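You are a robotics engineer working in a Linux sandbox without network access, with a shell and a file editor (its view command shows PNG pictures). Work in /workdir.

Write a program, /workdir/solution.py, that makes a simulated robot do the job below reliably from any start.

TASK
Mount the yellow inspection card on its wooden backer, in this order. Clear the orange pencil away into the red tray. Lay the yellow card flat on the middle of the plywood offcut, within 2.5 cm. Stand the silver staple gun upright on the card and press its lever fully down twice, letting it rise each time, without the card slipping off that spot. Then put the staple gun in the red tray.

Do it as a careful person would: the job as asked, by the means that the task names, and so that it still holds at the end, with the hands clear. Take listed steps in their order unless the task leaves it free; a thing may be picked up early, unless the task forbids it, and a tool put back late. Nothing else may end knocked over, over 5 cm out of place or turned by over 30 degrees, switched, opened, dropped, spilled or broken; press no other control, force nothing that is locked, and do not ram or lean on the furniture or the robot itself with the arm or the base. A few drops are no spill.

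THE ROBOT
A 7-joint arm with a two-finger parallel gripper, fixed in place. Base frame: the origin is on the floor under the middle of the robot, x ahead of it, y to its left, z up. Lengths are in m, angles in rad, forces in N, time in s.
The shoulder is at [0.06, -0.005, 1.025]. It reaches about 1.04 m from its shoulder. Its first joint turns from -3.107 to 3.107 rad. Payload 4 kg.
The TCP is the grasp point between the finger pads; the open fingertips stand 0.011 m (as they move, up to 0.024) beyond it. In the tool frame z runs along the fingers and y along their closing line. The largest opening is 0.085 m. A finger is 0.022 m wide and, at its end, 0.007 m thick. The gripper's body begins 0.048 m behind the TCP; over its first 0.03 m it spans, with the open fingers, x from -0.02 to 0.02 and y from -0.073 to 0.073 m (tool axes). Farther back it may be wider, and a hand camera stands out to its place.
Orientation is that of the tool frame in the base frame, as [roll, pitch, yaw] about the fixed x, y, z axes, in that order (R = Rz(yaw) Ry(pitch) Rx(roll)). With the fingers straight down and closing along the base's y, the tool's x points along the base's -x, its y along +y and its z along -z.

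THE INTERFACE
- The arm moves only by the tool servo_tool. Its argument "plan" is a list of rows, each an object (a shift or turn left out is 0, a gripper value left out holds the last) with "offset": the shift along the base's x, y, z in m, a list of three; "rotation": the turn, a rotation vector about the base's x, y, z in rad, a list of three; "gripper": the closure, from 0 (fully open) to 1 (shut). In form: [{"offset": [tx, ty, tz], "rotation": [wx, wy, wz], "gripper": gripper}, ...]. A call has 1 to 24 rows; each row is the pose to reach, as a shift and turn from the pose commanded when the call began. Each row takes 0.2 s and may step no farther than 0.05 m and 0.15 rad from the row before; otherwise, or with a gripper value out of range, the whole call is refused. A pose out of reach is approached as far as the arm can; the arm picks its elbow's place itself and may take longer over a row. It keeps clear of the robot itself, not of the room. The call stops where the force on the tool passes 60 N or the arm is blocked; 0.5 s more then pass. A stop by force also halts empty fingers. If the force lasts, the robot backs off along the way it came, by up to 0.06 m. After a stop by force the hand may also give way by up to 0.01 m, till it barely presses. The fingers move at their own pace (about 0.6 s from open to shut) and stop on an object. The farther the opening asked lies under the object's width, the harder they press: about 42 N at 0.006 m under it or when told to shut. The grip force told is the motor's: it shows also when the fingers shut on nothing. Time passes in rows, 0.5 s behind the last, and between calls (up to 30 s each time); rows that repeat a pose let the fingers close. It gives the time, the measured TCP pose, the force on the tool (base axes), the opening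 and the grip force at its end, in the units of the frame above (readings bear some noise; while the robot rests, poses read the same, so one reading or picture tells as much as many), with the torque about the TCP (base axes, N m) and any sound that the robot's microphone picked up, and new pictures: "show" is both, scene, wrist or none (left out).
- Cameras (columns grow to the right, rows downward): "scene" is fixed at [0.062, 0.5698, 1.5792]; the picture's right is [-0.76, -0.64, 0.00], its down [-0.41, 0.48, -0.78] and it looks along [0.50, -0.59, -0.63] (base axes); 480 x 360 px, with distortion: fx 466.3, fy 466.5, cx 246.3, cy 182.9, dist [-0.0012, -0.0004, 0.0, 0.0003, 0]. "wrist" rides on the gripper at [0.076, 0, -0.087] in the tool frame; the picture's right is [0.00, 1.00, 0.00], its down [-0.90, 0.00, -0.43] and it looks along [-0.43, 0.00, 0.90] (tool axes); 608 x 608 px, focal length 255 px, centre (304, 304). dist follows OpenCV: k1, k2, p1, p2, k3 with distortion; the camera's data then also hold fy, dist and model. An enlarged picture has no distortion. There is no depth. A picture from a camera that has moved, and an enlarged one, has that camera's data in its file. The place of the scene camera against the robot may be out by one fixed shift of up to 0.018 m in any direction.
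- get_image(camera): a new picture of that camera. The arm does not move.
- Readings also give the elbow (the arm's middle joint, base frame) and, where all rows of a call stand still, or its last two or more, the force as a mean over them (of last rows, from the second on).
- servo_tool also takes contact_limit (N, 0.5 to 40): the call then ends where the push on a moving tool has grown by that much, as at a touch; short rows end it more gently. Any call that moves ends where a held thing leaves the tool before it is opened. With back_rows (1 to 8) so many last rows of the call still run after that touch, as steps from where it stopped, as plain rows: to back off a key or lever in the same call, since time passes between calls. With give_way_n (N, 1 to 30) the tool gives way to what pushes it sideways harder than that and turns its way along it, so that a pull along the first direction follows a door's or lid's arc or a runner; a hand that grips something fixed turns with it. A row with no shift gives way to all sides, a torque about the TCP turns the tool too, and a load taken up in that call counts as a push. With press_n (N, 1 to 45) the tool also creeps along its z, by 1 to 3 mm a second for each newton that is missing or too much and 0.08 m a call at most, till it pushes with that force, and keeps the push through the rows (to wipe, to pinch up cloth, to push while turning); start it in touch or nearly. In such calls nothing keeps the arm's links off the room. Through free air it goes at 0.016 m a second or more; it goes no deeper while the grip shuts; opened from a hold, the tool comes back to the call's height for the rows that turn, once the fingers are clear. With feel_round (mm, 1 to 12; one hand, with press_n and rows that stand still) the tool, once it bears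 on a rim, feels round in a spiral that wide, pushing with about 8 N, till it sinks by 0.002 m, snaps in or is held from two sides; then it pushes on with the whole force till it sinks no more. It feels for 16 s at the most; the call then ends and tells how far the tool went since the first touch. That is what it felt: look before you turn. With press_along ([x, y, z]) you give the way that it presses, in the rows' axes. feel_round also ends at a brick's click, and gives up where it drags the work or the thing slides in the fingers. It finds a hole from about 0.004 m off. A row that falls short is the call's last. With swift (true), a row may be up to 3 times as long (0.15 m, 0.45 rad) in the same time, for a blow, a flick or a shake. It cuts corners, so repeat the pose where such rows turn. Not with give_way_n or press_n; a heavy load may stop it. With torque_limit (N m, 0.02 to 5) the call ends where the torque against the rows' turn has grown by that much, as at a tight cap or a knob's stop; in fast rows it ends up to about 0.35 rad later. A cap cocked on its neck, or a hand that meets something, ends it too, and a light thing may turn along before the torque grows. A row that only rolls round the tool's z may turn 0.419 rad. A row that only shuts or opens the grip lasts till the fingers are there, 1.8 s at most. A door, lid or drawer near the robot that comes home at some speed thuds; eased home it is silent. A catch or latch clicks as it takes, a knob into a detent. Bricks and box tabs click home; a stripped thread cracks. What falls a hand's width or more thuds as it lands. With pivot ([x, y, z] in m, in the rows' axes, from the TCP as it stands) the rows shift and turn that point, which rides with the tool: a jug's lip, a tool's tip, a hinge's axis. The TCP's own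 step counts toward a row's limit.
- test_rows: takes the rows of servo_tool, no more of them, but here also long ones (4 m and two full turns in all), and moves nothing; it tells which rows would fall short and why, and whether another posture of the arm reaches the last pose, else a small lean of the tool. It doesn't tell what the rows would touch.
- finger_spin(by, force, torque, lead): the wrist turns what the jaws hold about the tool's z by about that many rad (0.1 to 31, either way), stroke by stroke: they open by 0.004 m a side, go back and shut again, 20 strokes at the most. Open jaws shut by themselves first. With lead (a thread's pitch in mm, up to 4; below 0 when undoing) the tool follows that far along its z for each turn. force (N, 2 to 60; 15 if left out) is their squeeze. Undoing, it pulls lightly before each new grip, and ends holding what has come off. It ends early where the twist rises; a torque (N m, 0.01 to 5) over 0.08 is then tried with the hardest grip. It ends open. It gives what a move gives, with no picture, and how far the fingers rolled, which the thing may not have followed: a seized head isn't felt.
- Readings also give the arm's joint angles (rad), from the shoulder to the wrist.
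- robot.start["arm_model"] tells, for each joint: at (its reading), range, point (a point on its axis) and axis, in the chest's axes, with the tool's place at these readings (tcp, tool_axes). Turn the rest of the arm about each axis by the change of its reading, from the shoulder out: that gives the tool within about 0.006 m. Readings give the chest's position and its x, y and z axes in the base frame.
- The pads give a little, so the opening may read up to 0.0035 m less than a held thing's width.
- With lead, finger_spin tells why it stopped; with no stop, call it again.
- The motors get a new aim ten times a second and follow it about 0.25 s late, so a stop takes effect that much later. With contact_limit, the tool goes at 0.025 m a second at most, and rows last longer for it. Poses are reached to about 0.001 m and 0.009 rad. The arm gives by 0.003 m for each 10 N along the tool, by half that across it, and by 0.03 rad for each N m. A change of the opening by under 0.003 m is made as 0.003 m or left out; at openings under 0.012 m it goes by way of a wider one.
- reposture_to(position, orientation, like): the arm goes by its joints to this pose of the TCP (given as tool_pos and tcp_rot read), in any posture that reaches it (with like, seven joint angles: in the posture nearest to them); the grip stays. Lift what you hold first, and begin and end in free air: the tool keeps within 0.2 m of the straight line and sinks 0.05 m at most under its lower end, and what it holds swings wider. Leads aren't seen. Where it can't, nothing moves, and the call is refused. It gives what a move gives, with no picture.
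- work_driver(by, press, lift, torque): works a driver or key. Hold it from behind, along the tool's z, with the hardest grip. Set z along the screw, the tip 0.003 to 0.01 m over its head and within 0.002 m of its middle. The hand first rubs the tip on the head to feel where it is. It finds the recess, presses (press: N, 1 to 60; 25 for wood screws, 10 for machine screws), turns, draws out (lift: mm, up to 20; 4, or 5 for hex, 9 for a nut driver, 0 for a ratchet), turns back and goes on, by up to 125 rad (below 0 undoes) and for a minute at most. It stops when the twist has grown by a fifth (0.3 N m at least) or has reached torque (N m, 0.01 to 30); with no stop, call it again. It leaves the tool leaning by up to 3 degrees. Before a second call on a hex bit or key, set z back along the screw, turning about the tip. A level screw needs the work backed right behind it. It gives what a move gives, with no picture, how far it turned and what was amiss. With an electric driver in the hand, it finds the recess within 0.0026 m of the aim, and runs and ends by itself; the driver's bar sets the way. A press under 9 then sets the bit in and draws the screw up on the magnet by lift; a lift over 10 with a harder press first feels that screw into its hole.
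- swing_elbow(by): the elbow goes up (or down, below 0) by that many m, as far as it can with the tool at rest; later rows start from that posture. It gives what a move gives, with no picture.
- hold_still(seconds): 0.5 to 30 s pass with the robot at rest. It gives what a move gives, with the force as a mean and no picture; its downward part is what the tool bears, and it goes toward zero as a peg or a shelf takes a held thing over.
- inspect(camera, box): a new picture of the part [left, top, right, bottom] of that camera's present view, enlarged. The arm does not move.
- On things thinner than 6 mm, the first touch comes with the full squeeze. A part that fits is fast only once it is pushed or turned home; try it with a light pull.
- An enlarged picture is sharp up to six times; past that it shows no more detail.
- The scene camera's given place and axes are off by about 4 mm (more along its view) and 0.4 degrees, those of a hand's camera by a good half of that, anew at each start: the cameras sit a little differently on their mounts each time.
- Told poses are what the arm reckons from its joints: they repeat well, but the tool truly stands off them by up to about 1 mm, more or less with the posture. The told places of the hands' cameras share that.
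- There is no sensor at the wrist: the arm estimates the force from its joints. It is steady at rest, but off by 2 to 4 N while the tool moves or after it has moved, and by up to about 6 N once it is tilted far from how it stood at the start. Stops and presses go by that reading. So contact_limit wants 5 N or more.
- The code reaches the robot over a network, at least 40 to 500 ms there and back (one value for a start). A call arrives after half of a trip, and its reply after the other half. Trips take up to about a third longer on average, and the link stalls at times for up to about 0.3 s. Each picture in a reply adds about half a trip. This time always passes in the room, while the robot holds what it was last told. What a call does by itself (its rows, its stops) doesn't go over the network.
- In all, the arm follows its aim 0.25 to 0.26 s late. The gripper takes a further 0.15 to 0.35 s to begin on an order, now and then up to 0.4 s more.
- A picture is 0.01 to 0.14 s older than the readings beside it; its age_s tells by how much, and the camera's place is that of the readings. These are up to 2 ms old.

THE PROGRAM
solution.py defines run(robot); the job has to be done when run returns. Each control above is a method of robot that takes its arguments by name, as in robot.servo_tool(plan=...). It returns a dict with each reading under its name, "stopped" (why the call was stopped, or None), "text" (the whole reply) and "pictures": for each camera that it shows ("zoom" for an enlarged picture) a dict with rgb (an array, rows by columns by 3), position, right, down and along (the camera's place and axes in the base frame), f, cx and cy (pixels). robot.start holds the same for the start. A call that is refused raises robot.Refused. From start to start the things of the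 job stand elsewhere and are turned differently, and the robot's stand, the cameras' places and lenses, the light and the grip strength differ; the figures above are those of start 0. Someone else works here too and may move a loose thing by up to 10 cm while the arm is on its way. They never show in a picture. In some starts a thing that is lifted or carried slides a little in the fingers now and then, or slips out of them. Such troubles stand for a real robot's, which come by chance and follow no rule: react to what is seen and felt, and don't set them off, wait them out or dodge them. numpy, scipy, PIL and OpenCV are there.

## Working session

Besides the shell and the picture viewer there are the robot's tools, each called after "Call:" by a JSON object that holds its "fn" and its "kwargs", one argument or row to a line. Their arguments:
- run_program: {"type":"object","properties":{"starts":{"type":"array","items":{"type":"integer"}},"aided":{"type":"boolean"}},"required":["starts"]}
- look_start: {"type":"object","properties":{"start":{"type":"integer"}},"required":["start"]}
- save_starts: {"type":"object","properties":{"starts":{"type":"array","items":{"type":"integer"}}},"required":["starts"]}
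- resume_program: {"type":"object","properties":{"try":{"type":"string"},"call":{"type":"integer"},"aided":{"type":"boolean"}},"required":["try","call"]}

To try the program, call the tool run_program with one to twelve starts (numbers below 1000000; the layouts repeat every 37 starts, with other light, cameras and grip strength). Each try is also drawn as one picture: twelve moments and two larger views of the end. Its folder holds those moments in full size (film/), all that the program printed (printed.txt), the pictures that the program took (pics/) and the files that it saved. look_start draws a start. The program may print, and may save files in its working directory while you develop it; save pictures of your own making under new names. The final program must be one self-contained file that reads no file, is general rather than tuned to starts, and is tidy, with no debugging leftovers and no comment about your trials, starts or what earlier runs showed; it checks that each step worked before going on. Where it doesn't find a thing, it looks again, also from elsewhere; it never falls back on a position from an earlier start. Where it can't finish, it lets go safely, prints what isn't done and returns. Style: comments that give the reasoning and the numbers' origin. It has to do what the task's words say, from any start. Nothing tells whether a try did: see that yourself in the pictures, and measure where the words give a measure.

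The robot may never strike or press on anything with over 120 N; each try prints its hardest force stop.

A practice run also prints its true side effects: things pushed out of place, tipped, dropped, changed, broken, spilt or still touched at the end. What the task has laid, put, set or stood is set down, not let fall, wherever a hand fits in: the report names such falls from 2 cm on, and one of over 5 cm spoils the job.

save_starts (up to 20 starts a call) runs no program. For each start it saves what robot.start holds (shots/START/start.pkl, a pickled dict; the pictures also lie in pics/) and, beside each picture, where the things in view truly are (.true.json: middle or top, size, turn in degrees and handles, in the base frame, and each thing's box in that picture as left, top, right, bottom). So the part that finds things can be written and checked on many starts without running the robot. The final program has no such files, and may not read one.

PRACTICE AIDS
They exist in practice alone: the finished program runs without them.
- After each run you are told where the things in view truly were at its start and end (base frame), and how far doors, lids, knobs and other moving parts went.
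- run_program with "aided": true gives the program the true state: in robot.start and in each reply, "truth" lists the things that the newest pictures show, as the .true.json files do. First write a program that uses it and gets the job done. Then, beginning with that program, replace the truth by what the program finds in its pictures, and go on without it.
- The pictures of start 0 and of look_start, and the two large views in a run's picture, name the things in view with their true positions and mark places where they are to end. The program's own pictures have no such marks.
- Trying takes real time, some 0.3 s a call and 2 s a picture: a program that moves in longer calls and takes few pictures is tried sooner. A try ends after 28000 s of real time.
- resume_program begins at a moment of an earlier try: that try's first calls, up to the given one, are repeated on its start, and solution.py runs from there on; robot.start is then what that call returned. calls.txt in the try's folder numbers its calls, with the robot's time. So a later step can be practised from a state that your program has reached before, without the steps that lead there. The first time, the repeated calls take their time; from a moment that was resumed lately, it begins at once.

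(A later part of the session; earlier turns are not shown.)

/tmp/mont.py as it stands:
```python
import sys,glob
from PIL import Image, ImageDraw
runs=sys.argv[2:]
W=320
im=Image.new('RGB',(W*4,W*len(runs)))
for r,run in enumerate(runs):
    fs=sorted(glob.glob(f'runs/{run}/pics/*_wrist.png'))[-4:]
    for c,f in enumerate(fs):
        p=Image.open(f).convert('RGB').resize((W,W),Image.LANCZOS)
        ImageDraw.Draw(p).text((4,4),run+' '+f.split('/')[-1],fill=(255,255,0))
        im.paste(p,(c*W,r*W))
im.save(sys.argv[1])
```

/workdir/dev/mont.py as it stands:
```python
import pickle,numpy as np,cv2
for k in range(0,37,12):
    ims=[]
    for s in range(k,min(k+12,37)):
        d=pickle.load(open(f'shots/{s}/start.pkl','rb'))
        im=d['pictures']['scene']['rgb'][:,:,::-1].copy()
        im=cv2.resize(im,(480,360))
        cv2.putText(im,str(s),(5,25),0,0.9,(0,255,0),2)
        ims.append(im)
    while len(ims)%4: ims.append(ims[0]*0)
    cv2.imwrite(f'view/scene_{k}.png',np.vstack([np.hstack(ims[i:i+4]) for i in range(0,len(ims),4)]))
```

Call:
{"fn": "run_program", "kwargs": {
  "starts": [33300,33301,33302,33303,33304,33305,33306,33308,33310,33312,33314,33316]
}}

```text
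start 33300: the program ran to its end; ended at 380 s after 195 calls; force stops 0; side effects: none; picture: runs/054_start33300/film.png
truly, at the start (base frame, m): carpenter pencil middle [0.47, -0.031, 0.902], turned -90.0 degrees; punch list tray top [0.656, 0.279, 0.884], turned -3.0 degrees; inspection placard middle [0.681, -0.124, 0.881], turned 0.0 degrees; plywood offcut middle [0.47, -0.019, 0.889], turned -112.0 degrees; staple gun middle [0.641, 0.06, 0.93], turned -118.0 degrees; staple gun lever middle [0.646, 0.069, 1.003], turned to -0.0 degrees (shut 0.0, open 17.0); impact driver direction switch middle [0.794, 0.049, 1.126], turned to 0.0 degrees (shut 0.0, open 50.0)
truly, at the end (base frame, m): carpenter pencil middle [0.641, 0.251, 0.888], turned 177.0 degrees; inspection placard middle [0.481, -0.019, 0.899], turned 53.0 degrees; plywood offcut middle [0.472, -0.019, 0.889], turned -112.0 degrees; staple gun middle [0.65, 0.291, 0.934], turned -3.0 degrees; staple gun lever middle [0.64, 0.291, 1.007], turned to -0.0 degrees (shut 0.0, open 17.0); impact driver direction switch middle [0.794, 0.049, 1.126], turned to 0.0 degrees (shut 0.0, open 50.0); impact driver middle [0.798, 0.07, 1.028], turned 80.0 degrees; impact driver trigger middle [0.806, 0.116, 1.029], slid to -0.0 (shut 0.0, open 0.008); impact driver chuck middle [0.809, 0.134, 1.088], turned to -0.0 degrees (shut 0.0, open 360.0); battery pack middle [0.8, 0.083, 0.909], turned 80.0 degrees
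truly, parts that move: staple gun lever turns from 0 (shut) to 17 (open) degrees: -0 at the start, -0 to 17 on the way, -0 at the end; impact driver direction switch turns from 0 (shut) to 50 (open) degrees: 0 at the start, 0 to 0 on the way, 0 at the end; impact driver chuck turns from 0 (shut) to 360 (open) degrees: -0 at the start, -0 to -0 on the way, -0 at the end; impact driver trigger slides from 0 (shut) to 8 (open) mm: -0 at the start, -0 to -0 on the way, -0 at the end; cordless drill chuck turns from 0 (shut) to 360 (open) degrees: 0 at the start, 0 to 0 on the way, 0 at the end; cordless drill direction switch turns from 0 (shut) to 50 (open) degrees: -0 at the start, -0 to -0 on the way, -0 at the end; battery pack release button turns from 0 (shut) to 14 (open) degrees: -0 at the start, -0 to -0 on the way, -0 at the end; cordless drill trigger slides from 0 (shut) to 8 (open) mm: -0 at the start, -0 to -0 on the way, -0 at the end
Done.

start 33301: the program ran to its end; ended at 458 s after 233 calls; force stops 0; side effects: none; picture: runs/054_start33301/film.png
truly, at the start (base frame, m): carpenter pencil middle [0.469, 0.08, 0.902], turned 180.0 degrees; punch list tray top [0.797, -0.071, 0.884], turned 96.0 degrees; inspection placard middle [0.336, -0.408, 0.881], turned -90.0 degrees; plywood offcut middle [0.481, 0.08, 0.889], turned 158.0 degrees; staple gun middle [0.363, -0.104, 0.93], turned -33.0 degrees; staple gun lever middle [0.355, -0.099, 1.003], turned to -0.0 degrees (shut 0.0, open 17.0); impact driver direction switch middle [0.549, -0.244, 1.126], turned to 0.0 degrees (shut 0.0, open 50.0); cordless drill direction switch middle [0.467, -0.36, 1.126], turned to -0.0 degrees (shut 0.0, open 50.0); impact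 driver middle [0.57, -0.248, 1.028], turned -10.0 degrees; cordless drill chuck middle [0.571, -0.322, 1.088], turned to 0.0 degrees (shut 0.0, open 360.0); cordless drill middle [0.488, -0.352, 1.028], turned 20.0 degrees; cordless drill trigger middle [0.531, -0.337, 1.029], slid to -0.0 (shut 0.0, open 0.008); impact driver chuck middle [0.634, -0.259, 1.088], turned to -0.0 degrees (shut 0.0, open 360.0); impact driver trigger middle [0.616, -0.256, 1.029], slid to -0.0 (shut 0.0, open 0.008); battery pack middle [0.583, -0.25, 0.909], turned -10.0 degrees; battery pack middle [0.499, -0.348, 0.909], turned 20.0 degrees
truly, at the end (base frame, m): carpenter pencil middle [0.77, -0.061, 0.888], turned 96.0 degrees; punch list tray top [0.797, -0.071, 0.884], turned 96.0 degrees; inspection placard middle [0.485, 0.081, 0.899], turned -16.0 degrees; plywood offcut middle [0.483, 0.08, 0.889], turned 157.0 degrees; staple gun middle [0.832, -0.054, 0.934], turned 94.0 degrees; staple gun lever middle [0.833, -0.064, 1.007], turned to -0.0 degrees (shut 0.0, open 17.0); impact driver direction switch middle [0.549, -0.244, 1.126], turned to 0.0 degrees (shut 0.0, open 50.0); impact driver middle [0.57, -0.248, 1.028], turned -10.0 degrees; impact driver trigger middle [0.616, -0.256, 1.029], slid to -0.0 (shut 0.0, open 0.008); impact driver chuck middle [0.634, -0.259, 1.088], turned to -0.0 degrees (shut 0.0, open 360.0); battery pack middle [0.583, -0.25, 0.909], turned -10.0 degrees; cordless drill chuck middle [0.571, -0.322, 1.088], turned to 0.0 degrees (shut 0.0, open 360.0); cordless drill middle [0.488, -0.352, 1.028], turned 20.0 degrees; cordless drill direction switch middle [0.467, -0.36, 1.126], turned to -0.0 degrees (shut 0.0, open 50.0); battery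 pack release button middle [0.642, -0.261, 0.921], turned to -0.0 degrees (shut 0.0, open 14.0); end cabinet top drawer middle [0.475, -0.14, 0.714], slid to 0.0 (shut 0.0, open 0.4)
truly, parts that move: staple gun lever turns from 0 (shut) to 17 (open) degrees: -0 at the start, -0 to 17 on the way, -0 at the end; impact driver direction switch turns from 0 (shut) to 50 (open) degrees: 0 at the start, 0 to 0 on the way, 0 at the end; cordless drill direction switch turns from 0 (shut) to 50 (open) degrees: -0 at the start, -0 to -0 on the way, -0 at the end; cordless drill chuck turns from 0 (shut) to 360 (open) degrees: 0 at the start, 0 to 0 on the way, 0 at the end; cordless drill trigger slides from 0 (shut) to 8 (open) mm: -0 at the start, -0 to -0 on the way, -0 at the end; impact driver chuck turns from 0 (shut) to 360 (open) degrees: -0 at the start, -0 to -0 on the way, -0 at the end; impact driver trigger slides from 0 (shut) to 8 (open) mm: -0 at the start, -0 to -0 on the way, -0 at the end; battery pack release button turns from 0 (shut) to 14 (open) degrees: -0 at the start, -0 to -0 on the way, -0 at the end
Setback: no room to set the gun down. Looking again.
Done.

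start 33302: the program ran to its end; ended at 409 s after 200 calls; force stops 0; side effects: none; picture: runs/054_start33302/film.png
truly, at the start (base frame, m): carpenter pencil middle [0.42, 0.019, 0.902], turned -90.0 degrees; punch list tray top [0.497, 0.301, 0.884], turned -3.0 degrees; inspection placard middle [0.605, -0.083, 0.881], turned 0.0 degrees; plywood offcut middle [0.42, 0.031, 0.889], turned -112.0 degrees; staple gun middle [0.59, 0.08, 0.93], turned -90.0 degrees; staple gun lever middle [0.59, 0.09, 1.003], turned to -0.0 degrees (shut 0.0, open 17.0); punch list tray middle [0.497, 0.301, 0.91], turned -3.0 degrees; impact driver direction switch middle [0.744, 0.099, 1.126], turned to 0.0 degrees (shut 0.0, open 50.0); impact driver chuck middle [0.759, 0.184, 1.088], turned to -0.0 degrees (shut 0.0, open 360.0); impact driver middle [0.748, 0.12, 1.028], turned 80.0 degrees
truly, at the end (base frame, m): carpenter pencil middle [0.51, 0.332, 0.888], turned -3.0 degrees; punch list tray top [0.497, 0.301, 0.884], turned -3.0 degrees; inspection placard middle [0.423, 0.031, 0.899], turned 52.0 degrees; plywood offcut middle [0.422, 0.031, 0.889], turned -112.0 degrees; staple gun middle [0.494, 0.283, 0.934], turned -3.0 degrees; staple gun lever middle [0.484, 0.283, 1.007], turned to -0.0 degrees (shut 0.0, open 17.0); punch list tray middle [0.497, 0.301, 0.91], turned -3.0 degrees; impact driver direction switch middle [0.744, 0.099, 1.126], turned to 0.0 degrees (shut 0.0, open 50.0); impact driver middle [0.748, 0.12, 1.028], turned 80.0 degrees; impact driver trigger middle [0.756, 0.166, 1.029], slid to -0.0 (shut 0.0, open 0.008); impact driver chuck middle [0.759, 0.184, 1.088], turned to -0.0 degrees (shut 0.0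, open 360.0); battery pack middle [0.75, 0.133, 0.909], turned 80.0 degrees; battery pack release button middle [0.76, 0.192, 0.921], turned to -0.0 degrees (shut 0.0, open 14.0); cordless drill chuck middle [0.822, 0.121, 1.088], turned to 0.0 degrees (shut 0.0, open 360.0)
truly, parts that move: staple gun lever turns from 0 (shut) to 17 (open) degrees: -0 at the start, -0 to 17 on the way, -0 at the end; impact driver direction switch turns from 0 (shut) to 50 (open) degrees: 0 at the start, 0 to 0 on the way, 0 at the end; impact driver chuck turns from 0 (shut) to 360 (open) degrees: -0 at the start, -0 to -0 on the way, -0 at the end; impact driver trigger slides from 0 (shut) to 8 (open) mm: -0 at the start, -0 to -0 on the way, -0 at the end; cordless drill direction switch turns from 0 (shut) to 50 (open) degrees: -0 at the start, -0 to -0 on the way, -0 at the end; cordless drill chuck turns from 0 (shut) to 360 (open) degrees: 0 at the start, 0 to 0 on the way, 0 at the end; battery pack release button turns from 0 (shut) to 14 (open) degrees: -0 at the start, -0 to -0 on the way, -0 at the end; cordless drill trigger slides from 0 (shut) to 8 (open) mm: -0 at the start, -0 to -0 on the way, -0 at the end
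Done.

start 33303: the program ran to its end; ended at 386 s after 197 calls; force stops 0; side effects: none; picture: runs/054_start33303/film.png
truly, at the start (base frame, m): carpenter pencil middle [0.42, -0.031, 0.902], turned -90.0 degrees; punch list tray top [0.504, 0.24, 0.884], turned 7.0 degrees; inspection placard middle [0.659, -0.142, 0.881], turned 0.0 degrees; plywood offcut middle [0.42, -0.019, 0.889], turned -112.0 degrees; staple gun middle [0.628, 0.005, 0.93], turned 66.0 degrees; staple gun lever middle [0.624, -0.004, 1.003], turned to -0.0 degrees (shut 0.0, open 17.0)
truly, at the end (base frame, m): carpenter pencil middle [0.49, 0.265, 0.888], turned -173.0 degrees; punch list tray top [0.504, 0.24, 0.884], turned 7.0 degrees; inspection placard middle [0.422, -0.015, 0.899], turned 55.0 degrees; plywood offcut middle [0.422, -0.019, 0.889], turned -112.0 degrees; staple gun middle [0.507, 0.213, 0.934], turned 7.0 degrees; staple gun lever middle [0.497, 0.212, 1.007], turned to -0.0 degrees (shut 0.0, open 17.0); punch list tray middle [0.504, 0.24, 0.91], turned 7.0 degrees; impact driver direction switch middle [0.744, 0.049, 1.126], turned to 0.0 degrees (shut 0.0, open 50.0); impact driver middle [0.748, 0.07, 1.028], turned 80.0 degrees; impact driver chuck middle [0.759, 0.134, 1.088], turned to -0.0 degrees (shut 0.0, open 360.0); battery pack middle [0.75, 0.083, 0.909], turned 80.0 degrees
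truly, parts that move: staple gun lever turns from 0 (shut) to 17 (open) degrees: -0 at the start, -0 to 17 on the way, -0 at the end; impact driver direction switch turns from 0 (shut) to 50 (open) degrees: 0 at the start, 0 to 0 on the way, 0 at the end; impact driver chuck turns from 0 (shut) to 360 (open) degrees: -0 at the start, -0 to -0 on the way, -0 at the end; cordless drill chuck turns from 0 (shut) to 360 (open) degrees: 0 at the start, 0 to 0 on the way, 0 at the end; impact driver trigger slides from 0 (shut) to 8 (open) mm: -0 at the start, -0 to -0 on the way, -0 at the end; cordless drill direction switch turns from 0 (shut) to 50 (open) degrees: -0 at the start, -0 to -0 on the way, -0 at the end; cordless drill trigger slides from 0 (shut) to 8 (open) mm: -0 at the start, -0 to -0 on the way, -0 at the end; battery pack release button turns from 0 (shut) to 14 (open) degrees: -0 at the start, -0 to -0 on the way, -0 at the end
Done.

start 33304: the program ran to its end; ended at 525 s after 249 calls; force stops 0; side effects: none; picture: runs/054_start33304/film.png
truly, at the start (base frame, m): carpenter pencil middle [0.42, -0.081, 0.902], turned -90.0 degrees; punch list tray top [0.559, 0.24, 0.884], turned 8.0 degrees; inspection placard middle [0.674, -0.182, 0.881], turned 0.0 degrees; plywood offcut middle [0.42, -0.069, 0.889], turned -112.0 degrees; staple gun middle [0.627, -0.088, 0.93], turned 179.0 degrees; staple gun lever middle [0.637, -0.088, 1.003], turned to -0.0 degrees (shut 0.0, open 17.0); pipe wrench middle [0.495, 0.569, 1.095], turned -32.0 degrees
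truly, at the end (base frame, m): carpenter pencil middle [0.552, 0.207, 0.888], turned -171.0 degrees; punch list tray top [0.559, 0.24, 0.884], turned 8.0 degrees; inspection placard middle [0.423, -0.069, 0.899], turned 46.0 degrees; plywood offcut middle [0.422, -0.069, 0.889], turned -113.0 degrees; staple gun middle [0.546, 0.246, 0.934], turned -172.0 degrees; staple gun lever middle [0.556, 0.247, 1.007], turned to -0.0 degrees (shut 0.0, open 17.0); impact driver direction switch middle [0.744, -0.001, 1.126], turned to 0.0 degrees (shut 0.0, open 50.0); impact driver middle [0.748, 0.02, 1.028], turned 80.0 degrees; punch list tray middle [0.559, 0.24, 0.91], turned 8.0 degrees
truly, parts that move: staple gun lever turns from 0 (shut) to 17 (open) degrees: -0 at the start, -0 to 17 on the way, -0 at the end; impact driver direction switch turns from 0 (shut) to 50 (open) degrees: 0 at the start, 0 to 0 on the way, 0 at the end; impact driver chuck turns from 0 (shut) to 360 (open) degrees: -0 at the start, -0 to -0 on the way, -0 at the end; impact driver trigger slides from 0 (shut) to 8 (open) mm: -0 at the start, -0 to -0 on the way, -0 at the end; cordless drill chuck turns from 0 (shut) to 360 (open) degrees: 0 at the start, 0 to 0 on the way, 0 at the end; cordless drill direction switch turns from 0 (shut) to 50 (open) degrees: -0 at the start, -0 to -0 on the way, -0 at the end; cordless drill trigger slides from 0 (shut) to 8 (open) mm: -0 at the start, -0 to -0 on the way, -0 at the end; battery pack release button turns from 0 (shut) to 14 (open) degrees: -0 at the start, -0 to -0 on the way, -0 at the end
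Setback: the jaws shut to 0 mm, which is not the card. Looking again.
Done.

start 33305: the program ran to its end; ended at 414 s after 212 calls; force stops 0; side effects: none; picture: runs/054_start33305/film.png
truly, at the start (base frame, m): carpenter pencil middle [0.42, -0.031, 0.902], turned -90.0 degrees; punch list tray top [0.479, 0.289, 0.884], turned 7.0 degrees; inspection placard middle [0.651, -0.15, 0.881], turned 0.0 degrees; plywood offcut middle [0.42, -0.019, 0.889], turned -112.0 degrees; staple gun middle [0.64, 0.065, 0.93], turned 83.0 degrees; staple gun lever middle [0.639, 0.055, 1.003], turned to -0.0 degrees (shut 0.0, open 17.0); impact driver direction switch middle [0.744, 0.049, 1.126], turned to 0.0 degrees (shut 0.0, open 50.0)
truly, at the end (base frame, m): carpenter pencil middle [0.464, 0.315, 0.888], turned -172.0 degrees; punch list tray top [0.479, 0.289, 0.884], turned 7.0 degrees; inspection placard middle [0.42, -0.018, 0.899], turned 46.0 degrees; plywood offcut middle [0.422, -0.019, 0.889], turned -112.0 degrees; staple gun middle [0.483, 0.26, 0.934], turned 7.0 degrees; staple gun lever middle [0.473, 0.259, 1.007], turned to -0.0 degrees (shut 0.0, open 17.0); punch list tray middle [0.479, 0.289, 0.91], turned 7.0 degrees; impact driver direction switch middle [0.744, 0.049, 1.126], turned to 0.0 degrees (shut 0.0, open 50.0); impact driver middle [0.748, 0.07, 1.028], turned 80.0 degrees; impact driver trigger middle [0.756, 0.116, 1.029], slid to -0.0 (shut 0.0, open 0.008); impact driver chuck middle [0.759, 0.134, 1.088], turned to -0.0 degrees (shut 0.0, open 360.0); battery pack middle [0.75, 0.083, 0.909], turned 80.0 degrees
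truly, parts that move: staple gun lever turns from 0 (shut) to 17 (open) degrees: -0 at the start, -0 to 17 on the way, -0 at the end; impact driver direction switch turns from 0 (shut) to 50 (open) degrees: 0 at the start, 0 to 0 on the way, 0 at the end; impact driver chuck turns from 0 (shut) to 360 (open) degrees: -0 at the start, -0 to -0 on the way, -0 at the end; impact driver trigger slides from 0 (shut) to 8 (open) mm: -0 at the start, -0 to -0 on the way, -0 at the end; cordless drill chuck turns from 0 (shut) to 360 (open) degrees: 0 at the start, 0 to 0 on the way, 0 at the end; cordless drill direction switch turns from 0 (shut) to 50 (open) degrees: -0 at the start, -0 to -0 on the way, -0 at the end; battery pack release button turns from 0 (shut) to 14 (open) degrees: -0 at the start, -0 to -0 on the way, -0 at the end; cordless drill trigger slides from 0 (shut) to 8 (open) mm: -0 at the start, -0 to -0 on the way, -0 at the end
Done.

start 33306: the program ran to its end; ended at 380 s after 196 calls; force stops 0; side effects: none; picture: runs/054_start33306/film.png
truly, at the start (base frame, m): carpenter pencil middle [0.42, -0.081, 0.902], turned -90.0 degrees; punch list tray top [0.653, 0.217, 0.884], turned -6.0 degrees; inspection placard middle [0.705, -0.185, 0.881], turned 0.0 degrees; plywood offcut middle [0.42, -0.069, 0.889], turned -112.0 degrees; staple gun middle [0.59, -0.02, 0.93], turned -90.0 degrees; staple gun lever middle [0.59, -0.01, 1.003], turned to -0.0 degrees (shut 0.0, open 17.0); impact driver chuck middle [0.759, 0.084, 1.088], turned to -0.0 degrees (shut 0.0, open 360.0); punch list tray middle [0.653, 0.217, 0.91], turned -6.0 degrees; impact driver direction switch middle [0.744, -0.001, 1.126], turned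 to 0.0 degrees (shut 0.0, open 50.0); impact driver trigger middle [0.756, 0.066, 1.029], slid to -0.0 (shut 0.0, open 0.008); impact driver middle [0.748, 0.02, 1.028], turned 80.0 degrees; pipe wrench middle [0.495, 0.569, 1.095], turned -32.0 degrees; battery pack release button middle [0.76, 0.092, 0.921], turned to -0.0 degrees (shut 0.0, open 14.0); cordless drill chuck middle [0.822, 0.021, 1.088], turned to 0.0 degrees (shut 0.0, open 360.0)
truly, at the end (base frame, m): inspection placard middle [0.428, -0.065, 0.899], turned 46.0 degrees; plywood offcut middle [0.422, -0.069, 0.889], turned -113.0 degrees; staple gun middle [0.651, 0.197, 0.934], turned 175.0 degrees; staple gun lever middle [0.661, 0.196, 1.007], turned to -0.0 degrees (shut 0.0, open 17.0); impact driver direction switch middle [0.744, -0.001, 1.126], turned to 0.0 degrees (shut 0.0, open 50.0); impact driver middle [0.748, 0.02, 1.028], turned 80.0 degrees; impact driver trigger middle [0.756, 0.066, 1.029], slid to -0.0 (shut 0.0, open 0.008); impact driver chuck middle [0.759, 0.084, 1.088], turned to -0.0 degrees (shut 0.0, open 360.0); battery pack middle [0.75, 0.033, 0.909], turned 80.0 degrees
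truly, parts that move: staple gun lever turns from 0 (shut) to 17 (open) degrees: -0 at the start, -0 to 17 on the way, -0 at the end; impact driver chuck turns from 0 (shut) to 360 (open) degrees: -0 at the start, -0 to -0 on the way, -0 at the end; impact driver direction switch turns from 0 (shut) to 50 (open) degrees: 0 at the start, 0 to 0 on the way, 0 at the end; impact driver trigger slides from 0 (shut) to 8 (open) mm: -0 at the start, -0 to -0 on the way, -0 at the end; battery pack release button turns from 0 (shut) to 14 (open) degrees: -0 at the start, -0 to -0 on the way, -0 at the end; cordless drill chuck turns from 0 (shut) to 360 (open) degrees: 0 at the start, 0 to 0 on the way, 0 at the end; cordless drill direction switch turns from 0 (shut) to 50 (open) degrees: -0 at the start, -0 to -0 on the way, -0 at the end; cordless drill trigger slides from 0 (shut) to 8 (open) mm: -0 at the start, -0 to -0 on the way, -0 at the end
Done.

start 33308: the program ran to its end; ended at 442 s after 207 calls; force stops 0; side effects: none; picture: runs/054_start33308/film.png
truly, at the start (base frame, m): carpenter pencil middle [0.42, -0.031, 0.902], turned -90.0 degrees; punch list tray top [0.466, 0.281, 0.884], turned -7.0 degrees; inspection placard middle [0.643, -0.164, 0.881], turned 0.0 degrees; plywood offcut middle [0.42, -0.019, 0.889], turned -112.0 degrees; staple gun middle [0.633, 0.037, 0.93], turned 92.0 degrees; staple gun lever middle [0.633, 0.027, 1.003], turned to -0.0 degrees (shut 0.0, open 17.0); punch list tray middle [0.466, 0.281, 0.91], turned -7.0 degrees; impact driver direction switch middle [0.744, 0.049, 1.126], turned to 0.0 degrees (shut 0.0, open 50.0); impact driver chuck middle [0.759, 0.134, 1.088], turned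 to -0.0 degrees (shut 0.0, open 360.0); impact driver middle [0.748, 0.07, 1.028], turned 80.0 degrees; impact driver trigger middle [0.756, 0.116, 1.029], slid to -0.0 (shut 0.0, open 0.008); cordless drill chuck middle [0.822, 0.071, 1.088], turned to 0.0 degrees (shut 0.0, open 360.0); battery pack release button middle [0.76, 0.142, 0.921], turned to -0.0 degrees (shut 0.0, open 14.0); battery pack middle [0.75, 0.083, 0.909], turned 80.0 degrees
truly, at the end (base frame, m): carpenter pencil middle [0.481, 0.309, 0.888], turned -7.0 degrees; punch list tray top [0.466, 0.281, 0.884], turned -7.0 degrees; inspection placard middle [0.423, -0.02, 0.899], turned 46.0 degrees; plywood offcut middle [0.422, -0.019, 0.889], turned -112.0 degrees; staple gun middle [0.465, 0.261, 0.934], turned 173.0 degrees; staple gun lever middle [0.474, 0.259, 1.007], turned to -0.0 degrees (shut 0.0, open 17.0); impact driver direction switch middle [0.744, 0.049, 1.126], turned to 0.0 degrees (shut 0.0, open 50.0); impact driver middle [0.748, 0.07, 1.028], turned 80.0 degrees; punch list tray middle [0.466, 0.281, 0.91], turned -7.0 degrees; impact driver trigger middle [0.756, 0.116, 1.029], slid to -0.0 (shut 0.0, open 0.008); impact driver chuck middle [0.759, 0.134, 1.088], turned to -0.0 degrees (shut 0.0, open 360.0); battery pack middle [0.75, 0.083, 0.909], turned 80.0 degrees
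truly, parts that move: staple gun lever turns from 0 (shut) to 17 (open) degrees: -0 at the start, -0 to 17 on the way, -0 at the end; impact driver direction switch turns from 0 (shut) to 50 (open) degrees: 0 at the start, 0 to 0 on the way, 0 at the end; impact driver chuck turns from 0 (shut) to 360 (open) degrees: -0 at the start, -0 to -0 on the way, -0 at the end; impact driver trigger slides from 0 (shut) to 8 (open) mm: -0 at the start, -0 to -0 on the way, -0 at the end; cordless drill chuck turns from 0 (shut) to 360 (open) degrees: 0 at the start, 0 to 0 on the way, 0 at the end; battery pack release button turns from 0 (shut) to 14 (open) degrees: -0 at the start, -0 to -0 on the way, -0 at the end; cordless drill direction switch turns from 0 (shut) to 50 (open) degrees: -0 at the start, -0 to -0 on the way, -0 at the end; cordless drill trigger slides from 0 (shut) to 8 (open) mm: -0 at the start, -0 to -0 on the way, -0 at the end
Done.

start 33310: the program ran to its end; ended at 397 s after 208 calls; force stops 0; side effects: none; picture: runs/054_start33310/film.png
truly, at the start (base frame, m): carpenter pencil middle [0.47, -0.031, 0.902], turned -90.0 degrees; punch list tray top [0.594, 0.274, 0.884], turned -2.0 degrees; inspection placard middle [0.722, -0.156, 0.881], turned 0.0 degrees; plywood offcut middle [0.47, -0.019, 0.889], turned -112.0 degrees; staple gun middle [0.63, 0.056, 0.93], turned 67.0 degrees; staple gun lever middle [0.626, 0.047, 1.003], turned to -0.0 degrees (shut 0.0, open 17.0); punch list tray middle [0.594, 0.274, 0.91], turned -2.0 degrees; impact driver direction switch middle [0.794, 0.049, 1.126], turned to 0.0 degrees (shut 0.0, open 50.0)
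truly, at the end (base frame, m): carpenter pencil middle [0.58, 0.247, 0.888], turned 178.0 degrees; punch list tray top [0.594, 0.274, 0.884], turned -2.0 degrees; inspection placard middle [0.469, -0.017, 0.899], turned 54.0 degrees; plywood offcut middle [0.472, -0.019, 0.889], turned -112.0 degrees; staple gun middle [0.605, 0.286, 0.934], turned -3.0 degrees; staple gun lever middle [0.595, 0.287, 1.007], turned to -0.0 degrees (shut 0.0, open 17.0); impact driver direction switch middle [0.794, 0.049, 1.126], turned to 0.0 degrees (shut 0.0, open 50.0); impact driver middle [0.798, 0.07, 1.028], turned 80.0 degrees; punch list tray middle [0.594, 0.274, 0.91], turned -2.0 degrees; impact driver chuck middle [0.809, 0.134, 1.088], turned to -0.0 degrees (shut 0.0, open 360.0)
truly, parts that move: staple gun lever turns from 0 (shut) to 17 (open) degrees: -0 at the start, -0 to 17 on the way, -0 at the end; impact driver direction switch turns from 0 (shut) to 50 (open) degrees: 0 at the start, 0 to 0 on the way, 0 at the end; impact driver chuck turns from 0 (shut) to 360 (open) degrees: -0 at the start, -0 to -0 on the way, -0 at the end; cordless drill direction switch turns from 0 (shut) to 50 (open) degrees: -0 at the start, -0 to -0 on the way, -0 at the end; cordless drill chuck turns from 0 (shut) to 360 (open) degrees: 0 at the start, 0 to 0 on the way, 0 at the end; battery pack release button turns from 0 (shut) to 14 (open) degrees: -0 at the start, -0 to -0 on the way, -0 at the end; end cabinet top drawer slides from 0 (shut) to 400 (open) mm: 0 at the start, 0 to 0 on the way, 0 at the end; cordless drill trigger slides from 0 (shut) to 8 (open) mm: -0 at the start, -0 to -0 on the way, -0 at the end
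Done.

start 33312: the program ran to its end; ended at 432 s after 221 calls; force stops 0; side effects: none; picture: runs/054_start33312/film.png
truly, at the start (base frame, m): carpenter pencil middle [0.42, 0.019, 0.902], turned -90.0 degrees; punch list tray top [0.634, 0.326, 0.884], turned 1.0 degrees; inspection placard middle [0.785, -0.104, 0.881], turned 0.0 degrees; plywood offcut middle [0.42, 0.031, 0.889], turned -112.0 degrees; staple gun middle [0.576, -0.007, 0.93], turned 108.0 degrees; staple gun lever middle [0.579, -0.017, 1.003], turned to -0.0 degrees (shut 0.0, open 17.0)
truly, at the end (base frame, m): carpenter pencil middle [0.648, 0.295, 0.888], turned 1.0 degrees; punch list tray top [0.634, 0.326, 0.884], turned 1.0 degrees; inspection placard middle [0.426, 0.031, 0.899], turned 62.0 degrees; plywood offcut middle [0.423, 0.031, 0.889], turned -112.0 degrees; staple gun middle [0.637, 0.336, 0.934], turned -179.0 degrees; staple gun lever middle [0.647, 0.337, 1.007], turned to -0.0 degrees (shut 0.0, open 17.0); impact driver direction switch middle [0.744, 0.099, 1.126], turned to 0.0 degrees (shut 0.0, open 50.0); impact driver middle [0.748, 0.12, 1.028], turned 80.0 degrees; impact driver chuck middle [0.759, 0.184, 1.088], turned to -0.0 degrees (shut 0.0, open 360.0)
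truly, parts that move: staple gun lever turns from 0 (shut) to 17 (open) degrees: -0 at the start, -0 to 17 on the way, -0 at the end; impact driver direction switch turns from 0 (shut) to 50 (open) degrees: 0 at the start, 0 to 0 on the way, 0 at the end; impact driver chuck turns from 0 (shut) to 360 (open) degrees: -0 at the start, -0 to -0 on the way, -0 at the end; impact driver trigger slides from 0 (shut) to 8 (open) mm: -0 at the start, -0 to -0 on the way, -0 at the end; cordless drill chuck turns from 0 (shut) to 360 (open) degrees: 0 at the start, 0 to 0 on the way, 0 at the end; cordless drill direction switch turns from 0 (shut) to 50 (open) degrees: -0 at the start, -0 to -0 on the way, -0 at the end; battery pack release button turns from 0 (shut) to 14 (open) degrees: -0 at the start, -0 to -0 on the way, -0 at the end; cordless drill trigger slides from 0 (shut) to 8 (open) mm: -0 at the start, -0 to -0 on the way, -0 at the end
Done.

start 33314: the program ran to its end; ended at 427 s after 217 calls; force stops 0; side effects: none; picture: runs/054_start33314/film.png
truly, at the start (base frame, m): carpenter pencil middle [0.42, 0.019, 0.902], turned -90.0 degrees; punch list tray top [0.721, 0.343, 0.884], turned -174.0 degrees; inspection placard middle [0.619, -0.102, 0.881], turned 0.0 degrees; plywood offcut middle [0.42, 0.031, 0.889], turned -112.0 degrees; staple gun middle [0.585, 0.06, 0.93], turned 74.0 degrees; staple gun lever middle [0.582, 0.05, 1.003], turned to -0.0 degrees (shut 0.0, open 17.0); impact driver direction switch middle [0.744, 0.099, 1.126], turned to 0.0 degrees (shut 0.0, open 50.0); impact driver middle [0.748, 0.12, 1.028], turned 80.0 degrees; impact driver chuck middle [0.759, 0.184, 1.088], turned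 to -0.0 degrees (shut 0.0, open 360.0)
truly, at the end (base frame, m): carpenter pencil middle [0.738, 0.315, 0.888], turned 6.0 degrees; punch list tray top [0.721, 0.343, 0.884], turned -174.0 degrees; inspection placard middle [0.421, 0.032, 0.899], turned 46.0 degrees; plywood offcut middle [0.422, 0.032, 0.889], turned -112.0 degrees; staple gun middle [0.716, 0.359, 0.934], turned -173.0 degrees; staple gun lever middle [0.726, 0.36, 1.007], turned to -0.0 degrees (shut 0.0, open 17.0); impact driver direction switch middle [0.744, 0.099, 1.126], turned to 0.0 degrees (shut 0.0, open 50.0); impact driver middle [0.748, 0.12, 1.028], turned 80.0 degrees; impact driver chuck middle [0.759, 0.184, 1.088], turned to -0.0 degrees (shut 0.0, open 360.0); battery pack middle [0.75, 0.133, 0.909], turned 80.0 degrees; cordless drill chuck middle [0.822, 0.121, 1.088], turned to 0.0 degrees (shut 0.0, open 360.0); cordless drill middle [0.852, 0.038, 1.028], turned 110.0 degrees; cordless drill direction switch middle [0.86, 0.017, 1.126], turned to -0.0 degrees (shut 0.0, open 50.0); end cabinet top drawer middle [0.64, 0.025, 0.714], slid to 0.0 (shut 0.0, open 0.4)
truly, parts that move: staple gun lever turns from 0 (shut) to 17 (open) degrees: -0 at the start, -0 to 17 on the way, -0 at the end; impact driver direction switch turns from 0 (shut) to 50 (open) degrees: 0 at the start, 0 to 0 on the way, 0 at the end; impact driver chuck turns from 0 (shut) to 360 (open) degrees: -0 at the start, -0 to -0 on the way, -0 at the end; impact driver trigger slides from 0 (shut) to 8 (open) mm: -0 at the start, -0 to -0 on the way, -0 at the end; cordless drill direction switch turns from 0 (shut) to 50 (open) degrees: -0 at the start, -0 to -0 on the way, -0 at the end;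 cordless drill chuck turns from 0 (shut) to 360 (open) degrees: 0 at the start, 0 to 0 on the way, 0 at the end; battery pack release button turns from 0 (shut) to 14 (open) degrees: -0 at the start, -0 to -0 on the way, -0 at the end; cordless drill trigger slides from 0 (shut) to 8 (open) mm: -0 at the start, -0 to -0 on the way, -0 at the end
Done.

start 33316: the program ran to its end; ended at 458 s after 228 calls; force stops 0; side effects: none; picture: runs/054_start33316/film.png
truly, at the start (base frame, m): carpenter pencil middle [0.42, -0.031, 0.902], turned -90.0 degrees; punch list tray top [0.59, 0.25, 0.884], turned 0.0 degrees; inspection placard middle [0.678, -0.147, 0.881], turned 0.0 degrees; plywood offcut middle [0.42, -0.019, 0.889], turned -112.0 degrees; staple gun middle [0.625, 0.055, 0.93], turned 119.0 degrees; staple gun lever middle [0.63, 0.046, 1.003], turned to -0.0 degrees (shut 0.0, open 17.0); impact driver direction switch middle [0.744, 0.049, 1.126], turned to 0.0 degrees (shut 0.0, open 50.0); impact driver chuck middle [0.759, 0.134, 1.088], turned to -0.0 degrees (shut 0.0, open 360.0); punch list tray middle [0.59, 0.25, 0.91], turned 0.0 degrees
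truly, at the end (base frame, m): inspection placard middle [0.421, -0.02, 0.899], turned 54.0 degrees; plywood offcut middle [0.422, -0.019, 0.889], turned -112.0 degrees; staple gun middle [0.592, 0.227, 0.934], turned -180.0 degrees; impact driver direction switch middle [0.744, 0.049, 1.126], turned to 0.0 degrees (shut 0.0, open 50.0); impact driver middle [0.748, 0.07, 1.028], turned 80.0 degrees; impact driver trigger middle [0.756, 0.116, 1.029], slid to -0.0 (shut 0.0, open 0.008); impact driver chuck middle [0.759, 0.134, 1.088], turned to -0.0 degrees (shut 0.0, open 360.0); punch list tray middle [0.59, 0.25, 0.91], turned 0.0 degrees; battery pack middle [0.75, 0.083, 0.909], turned 80.0 degrees
truly, parts that move: staple gun lever turns from 0 (shut) to 17 (open) degrees: -0 at the start, -0 to 17 on the way, -0 at the end; impact driver direction switch turns from 0 (shut) to 50 (open) degrees: 0 at the start, 0 to 0 on the way, 0 at the end; impact driver chuck turns from 0 (shut) to 360 (open) degrees: -0 at the start, -0 to -0 on the way, -0 at the end; impact driver trigger slides from 0 (shut) to 8 (open) mm: -0 at the start, -0 to -0 on the way, -0 at the end; cordless drill chuck turns from 0 (shut) to 360 (open) degrees: 0 at the start, 0 to 0 on the way, 0 at the end; cordless drill direction switch turns from 0 (shut) to 50 (open) degrees: -0 at the start, -0 to -0 on the way, -0 at the end; cordless drill trigger slides from 0 (shut) to 8 (open) mm: -0 at the start, -0 to -0 on the way, -0 at the end; battery pack release button turns from 0 (shut) to 14 (open) degrees: -0 at the start, -0 to -0 on the way, -0 at the end
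Setback: the card was moved. Looking again.
Done.
```

```bash
cd /workdir && python3 /tmp/mont.py /tmp/m.png 054_start33306 054_start33316 054_start33304 054_start33301 && cut -c1-230 runs/054_start33304/calls.txt | sed -n 55,135p
```

```text
55 123.2 s servo_tool
56 126.3 s servo_tool
57 128.1 s servo_tool
58 129.7 s servo_tool
59 129.9 s get_image
60 132.9 s servo_tool
61 136.0 s servo_tool
62 137.7 s servo_tool
63 139.2 s servo_tool
64 141.5 s servo_tool
65 144.1 s servo_tool
66 144.2 s get_image
67 152.5 s servo_tool
68 154.0 s servo_tool
69 154.2 s get_image
70 159.3 s servo_tool
71 160.8 s servo_tool
72 161.0 s get_image
73 169.6 s servo_tool
74 171.1 s servo_tool
75 173.5 s servo_tool
76 175.0 s servo_tool
77 177.5 s servo_tool
78 178.4 s servo_tool
79 180.7 s servo_tool
80 181.6 s servo_tool
81 183.9 s servo_tool
82 186.2 s servo_tool
83 189.6 s servo_tool
84 192.3 s servo_tool
85 195.0 s servo_tool
86 195.3 s get_image
87 198.2 s servo_tool
88 198.5 s get_image
89 205.5 s servo_tool
90 207.8 s servo_tool
91 209.4 s swing_elbow
92 209.6 s get_image
93 215.7 s servo_tool
94 217.1 s servo_tool
95 220.2 s servo_tool
96 221.3 s servo_tool
97 224.4 s servo_tool
98 226.2 s servo_tool
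99 227.7 s servo_tool
100 227.9 s get_image
101 230.8 s servo_tool
102 233.2 s servo_tool
103 234.8 s servo_tool
104 236.3 s servo_tool
105 238.8 s servo_tool
106 241.3 s servo_tool
107 241.5 s get_image
108 250.3 s servo_tool
109 250.5 s get_image
110 255.0 s servo_tool
111 255.2 s get_image
112 264.5 s servo_tool
113 266.0 s servo_tool
114 268.4 s servo_tool
115 269.9 s servo_tool
116 271.1 s swing_elbow
117 273.6 s servo_tool
118 274.6 s servo_tool
119 276.6 s servo_tool
120 278.0 s servo_tool
121 280.1 s servo_tool
122 281.6 s servo_tool
123 283.1 s servo_tool
124 284.6 s servo_tool
125 286.1 s servo_tool
126 287.4 s servo_tool
127 289.1 s servo_tool
128 291.4 s servo_tool
129 292.9 s servo_tool
130 295.3 s servo_tool
131 296.6 s servo_tool
132 299.7 s servo_tool
133 302.0 s servo_tool
134 302.3 s get_image
135 306.6 s servo_tool
```

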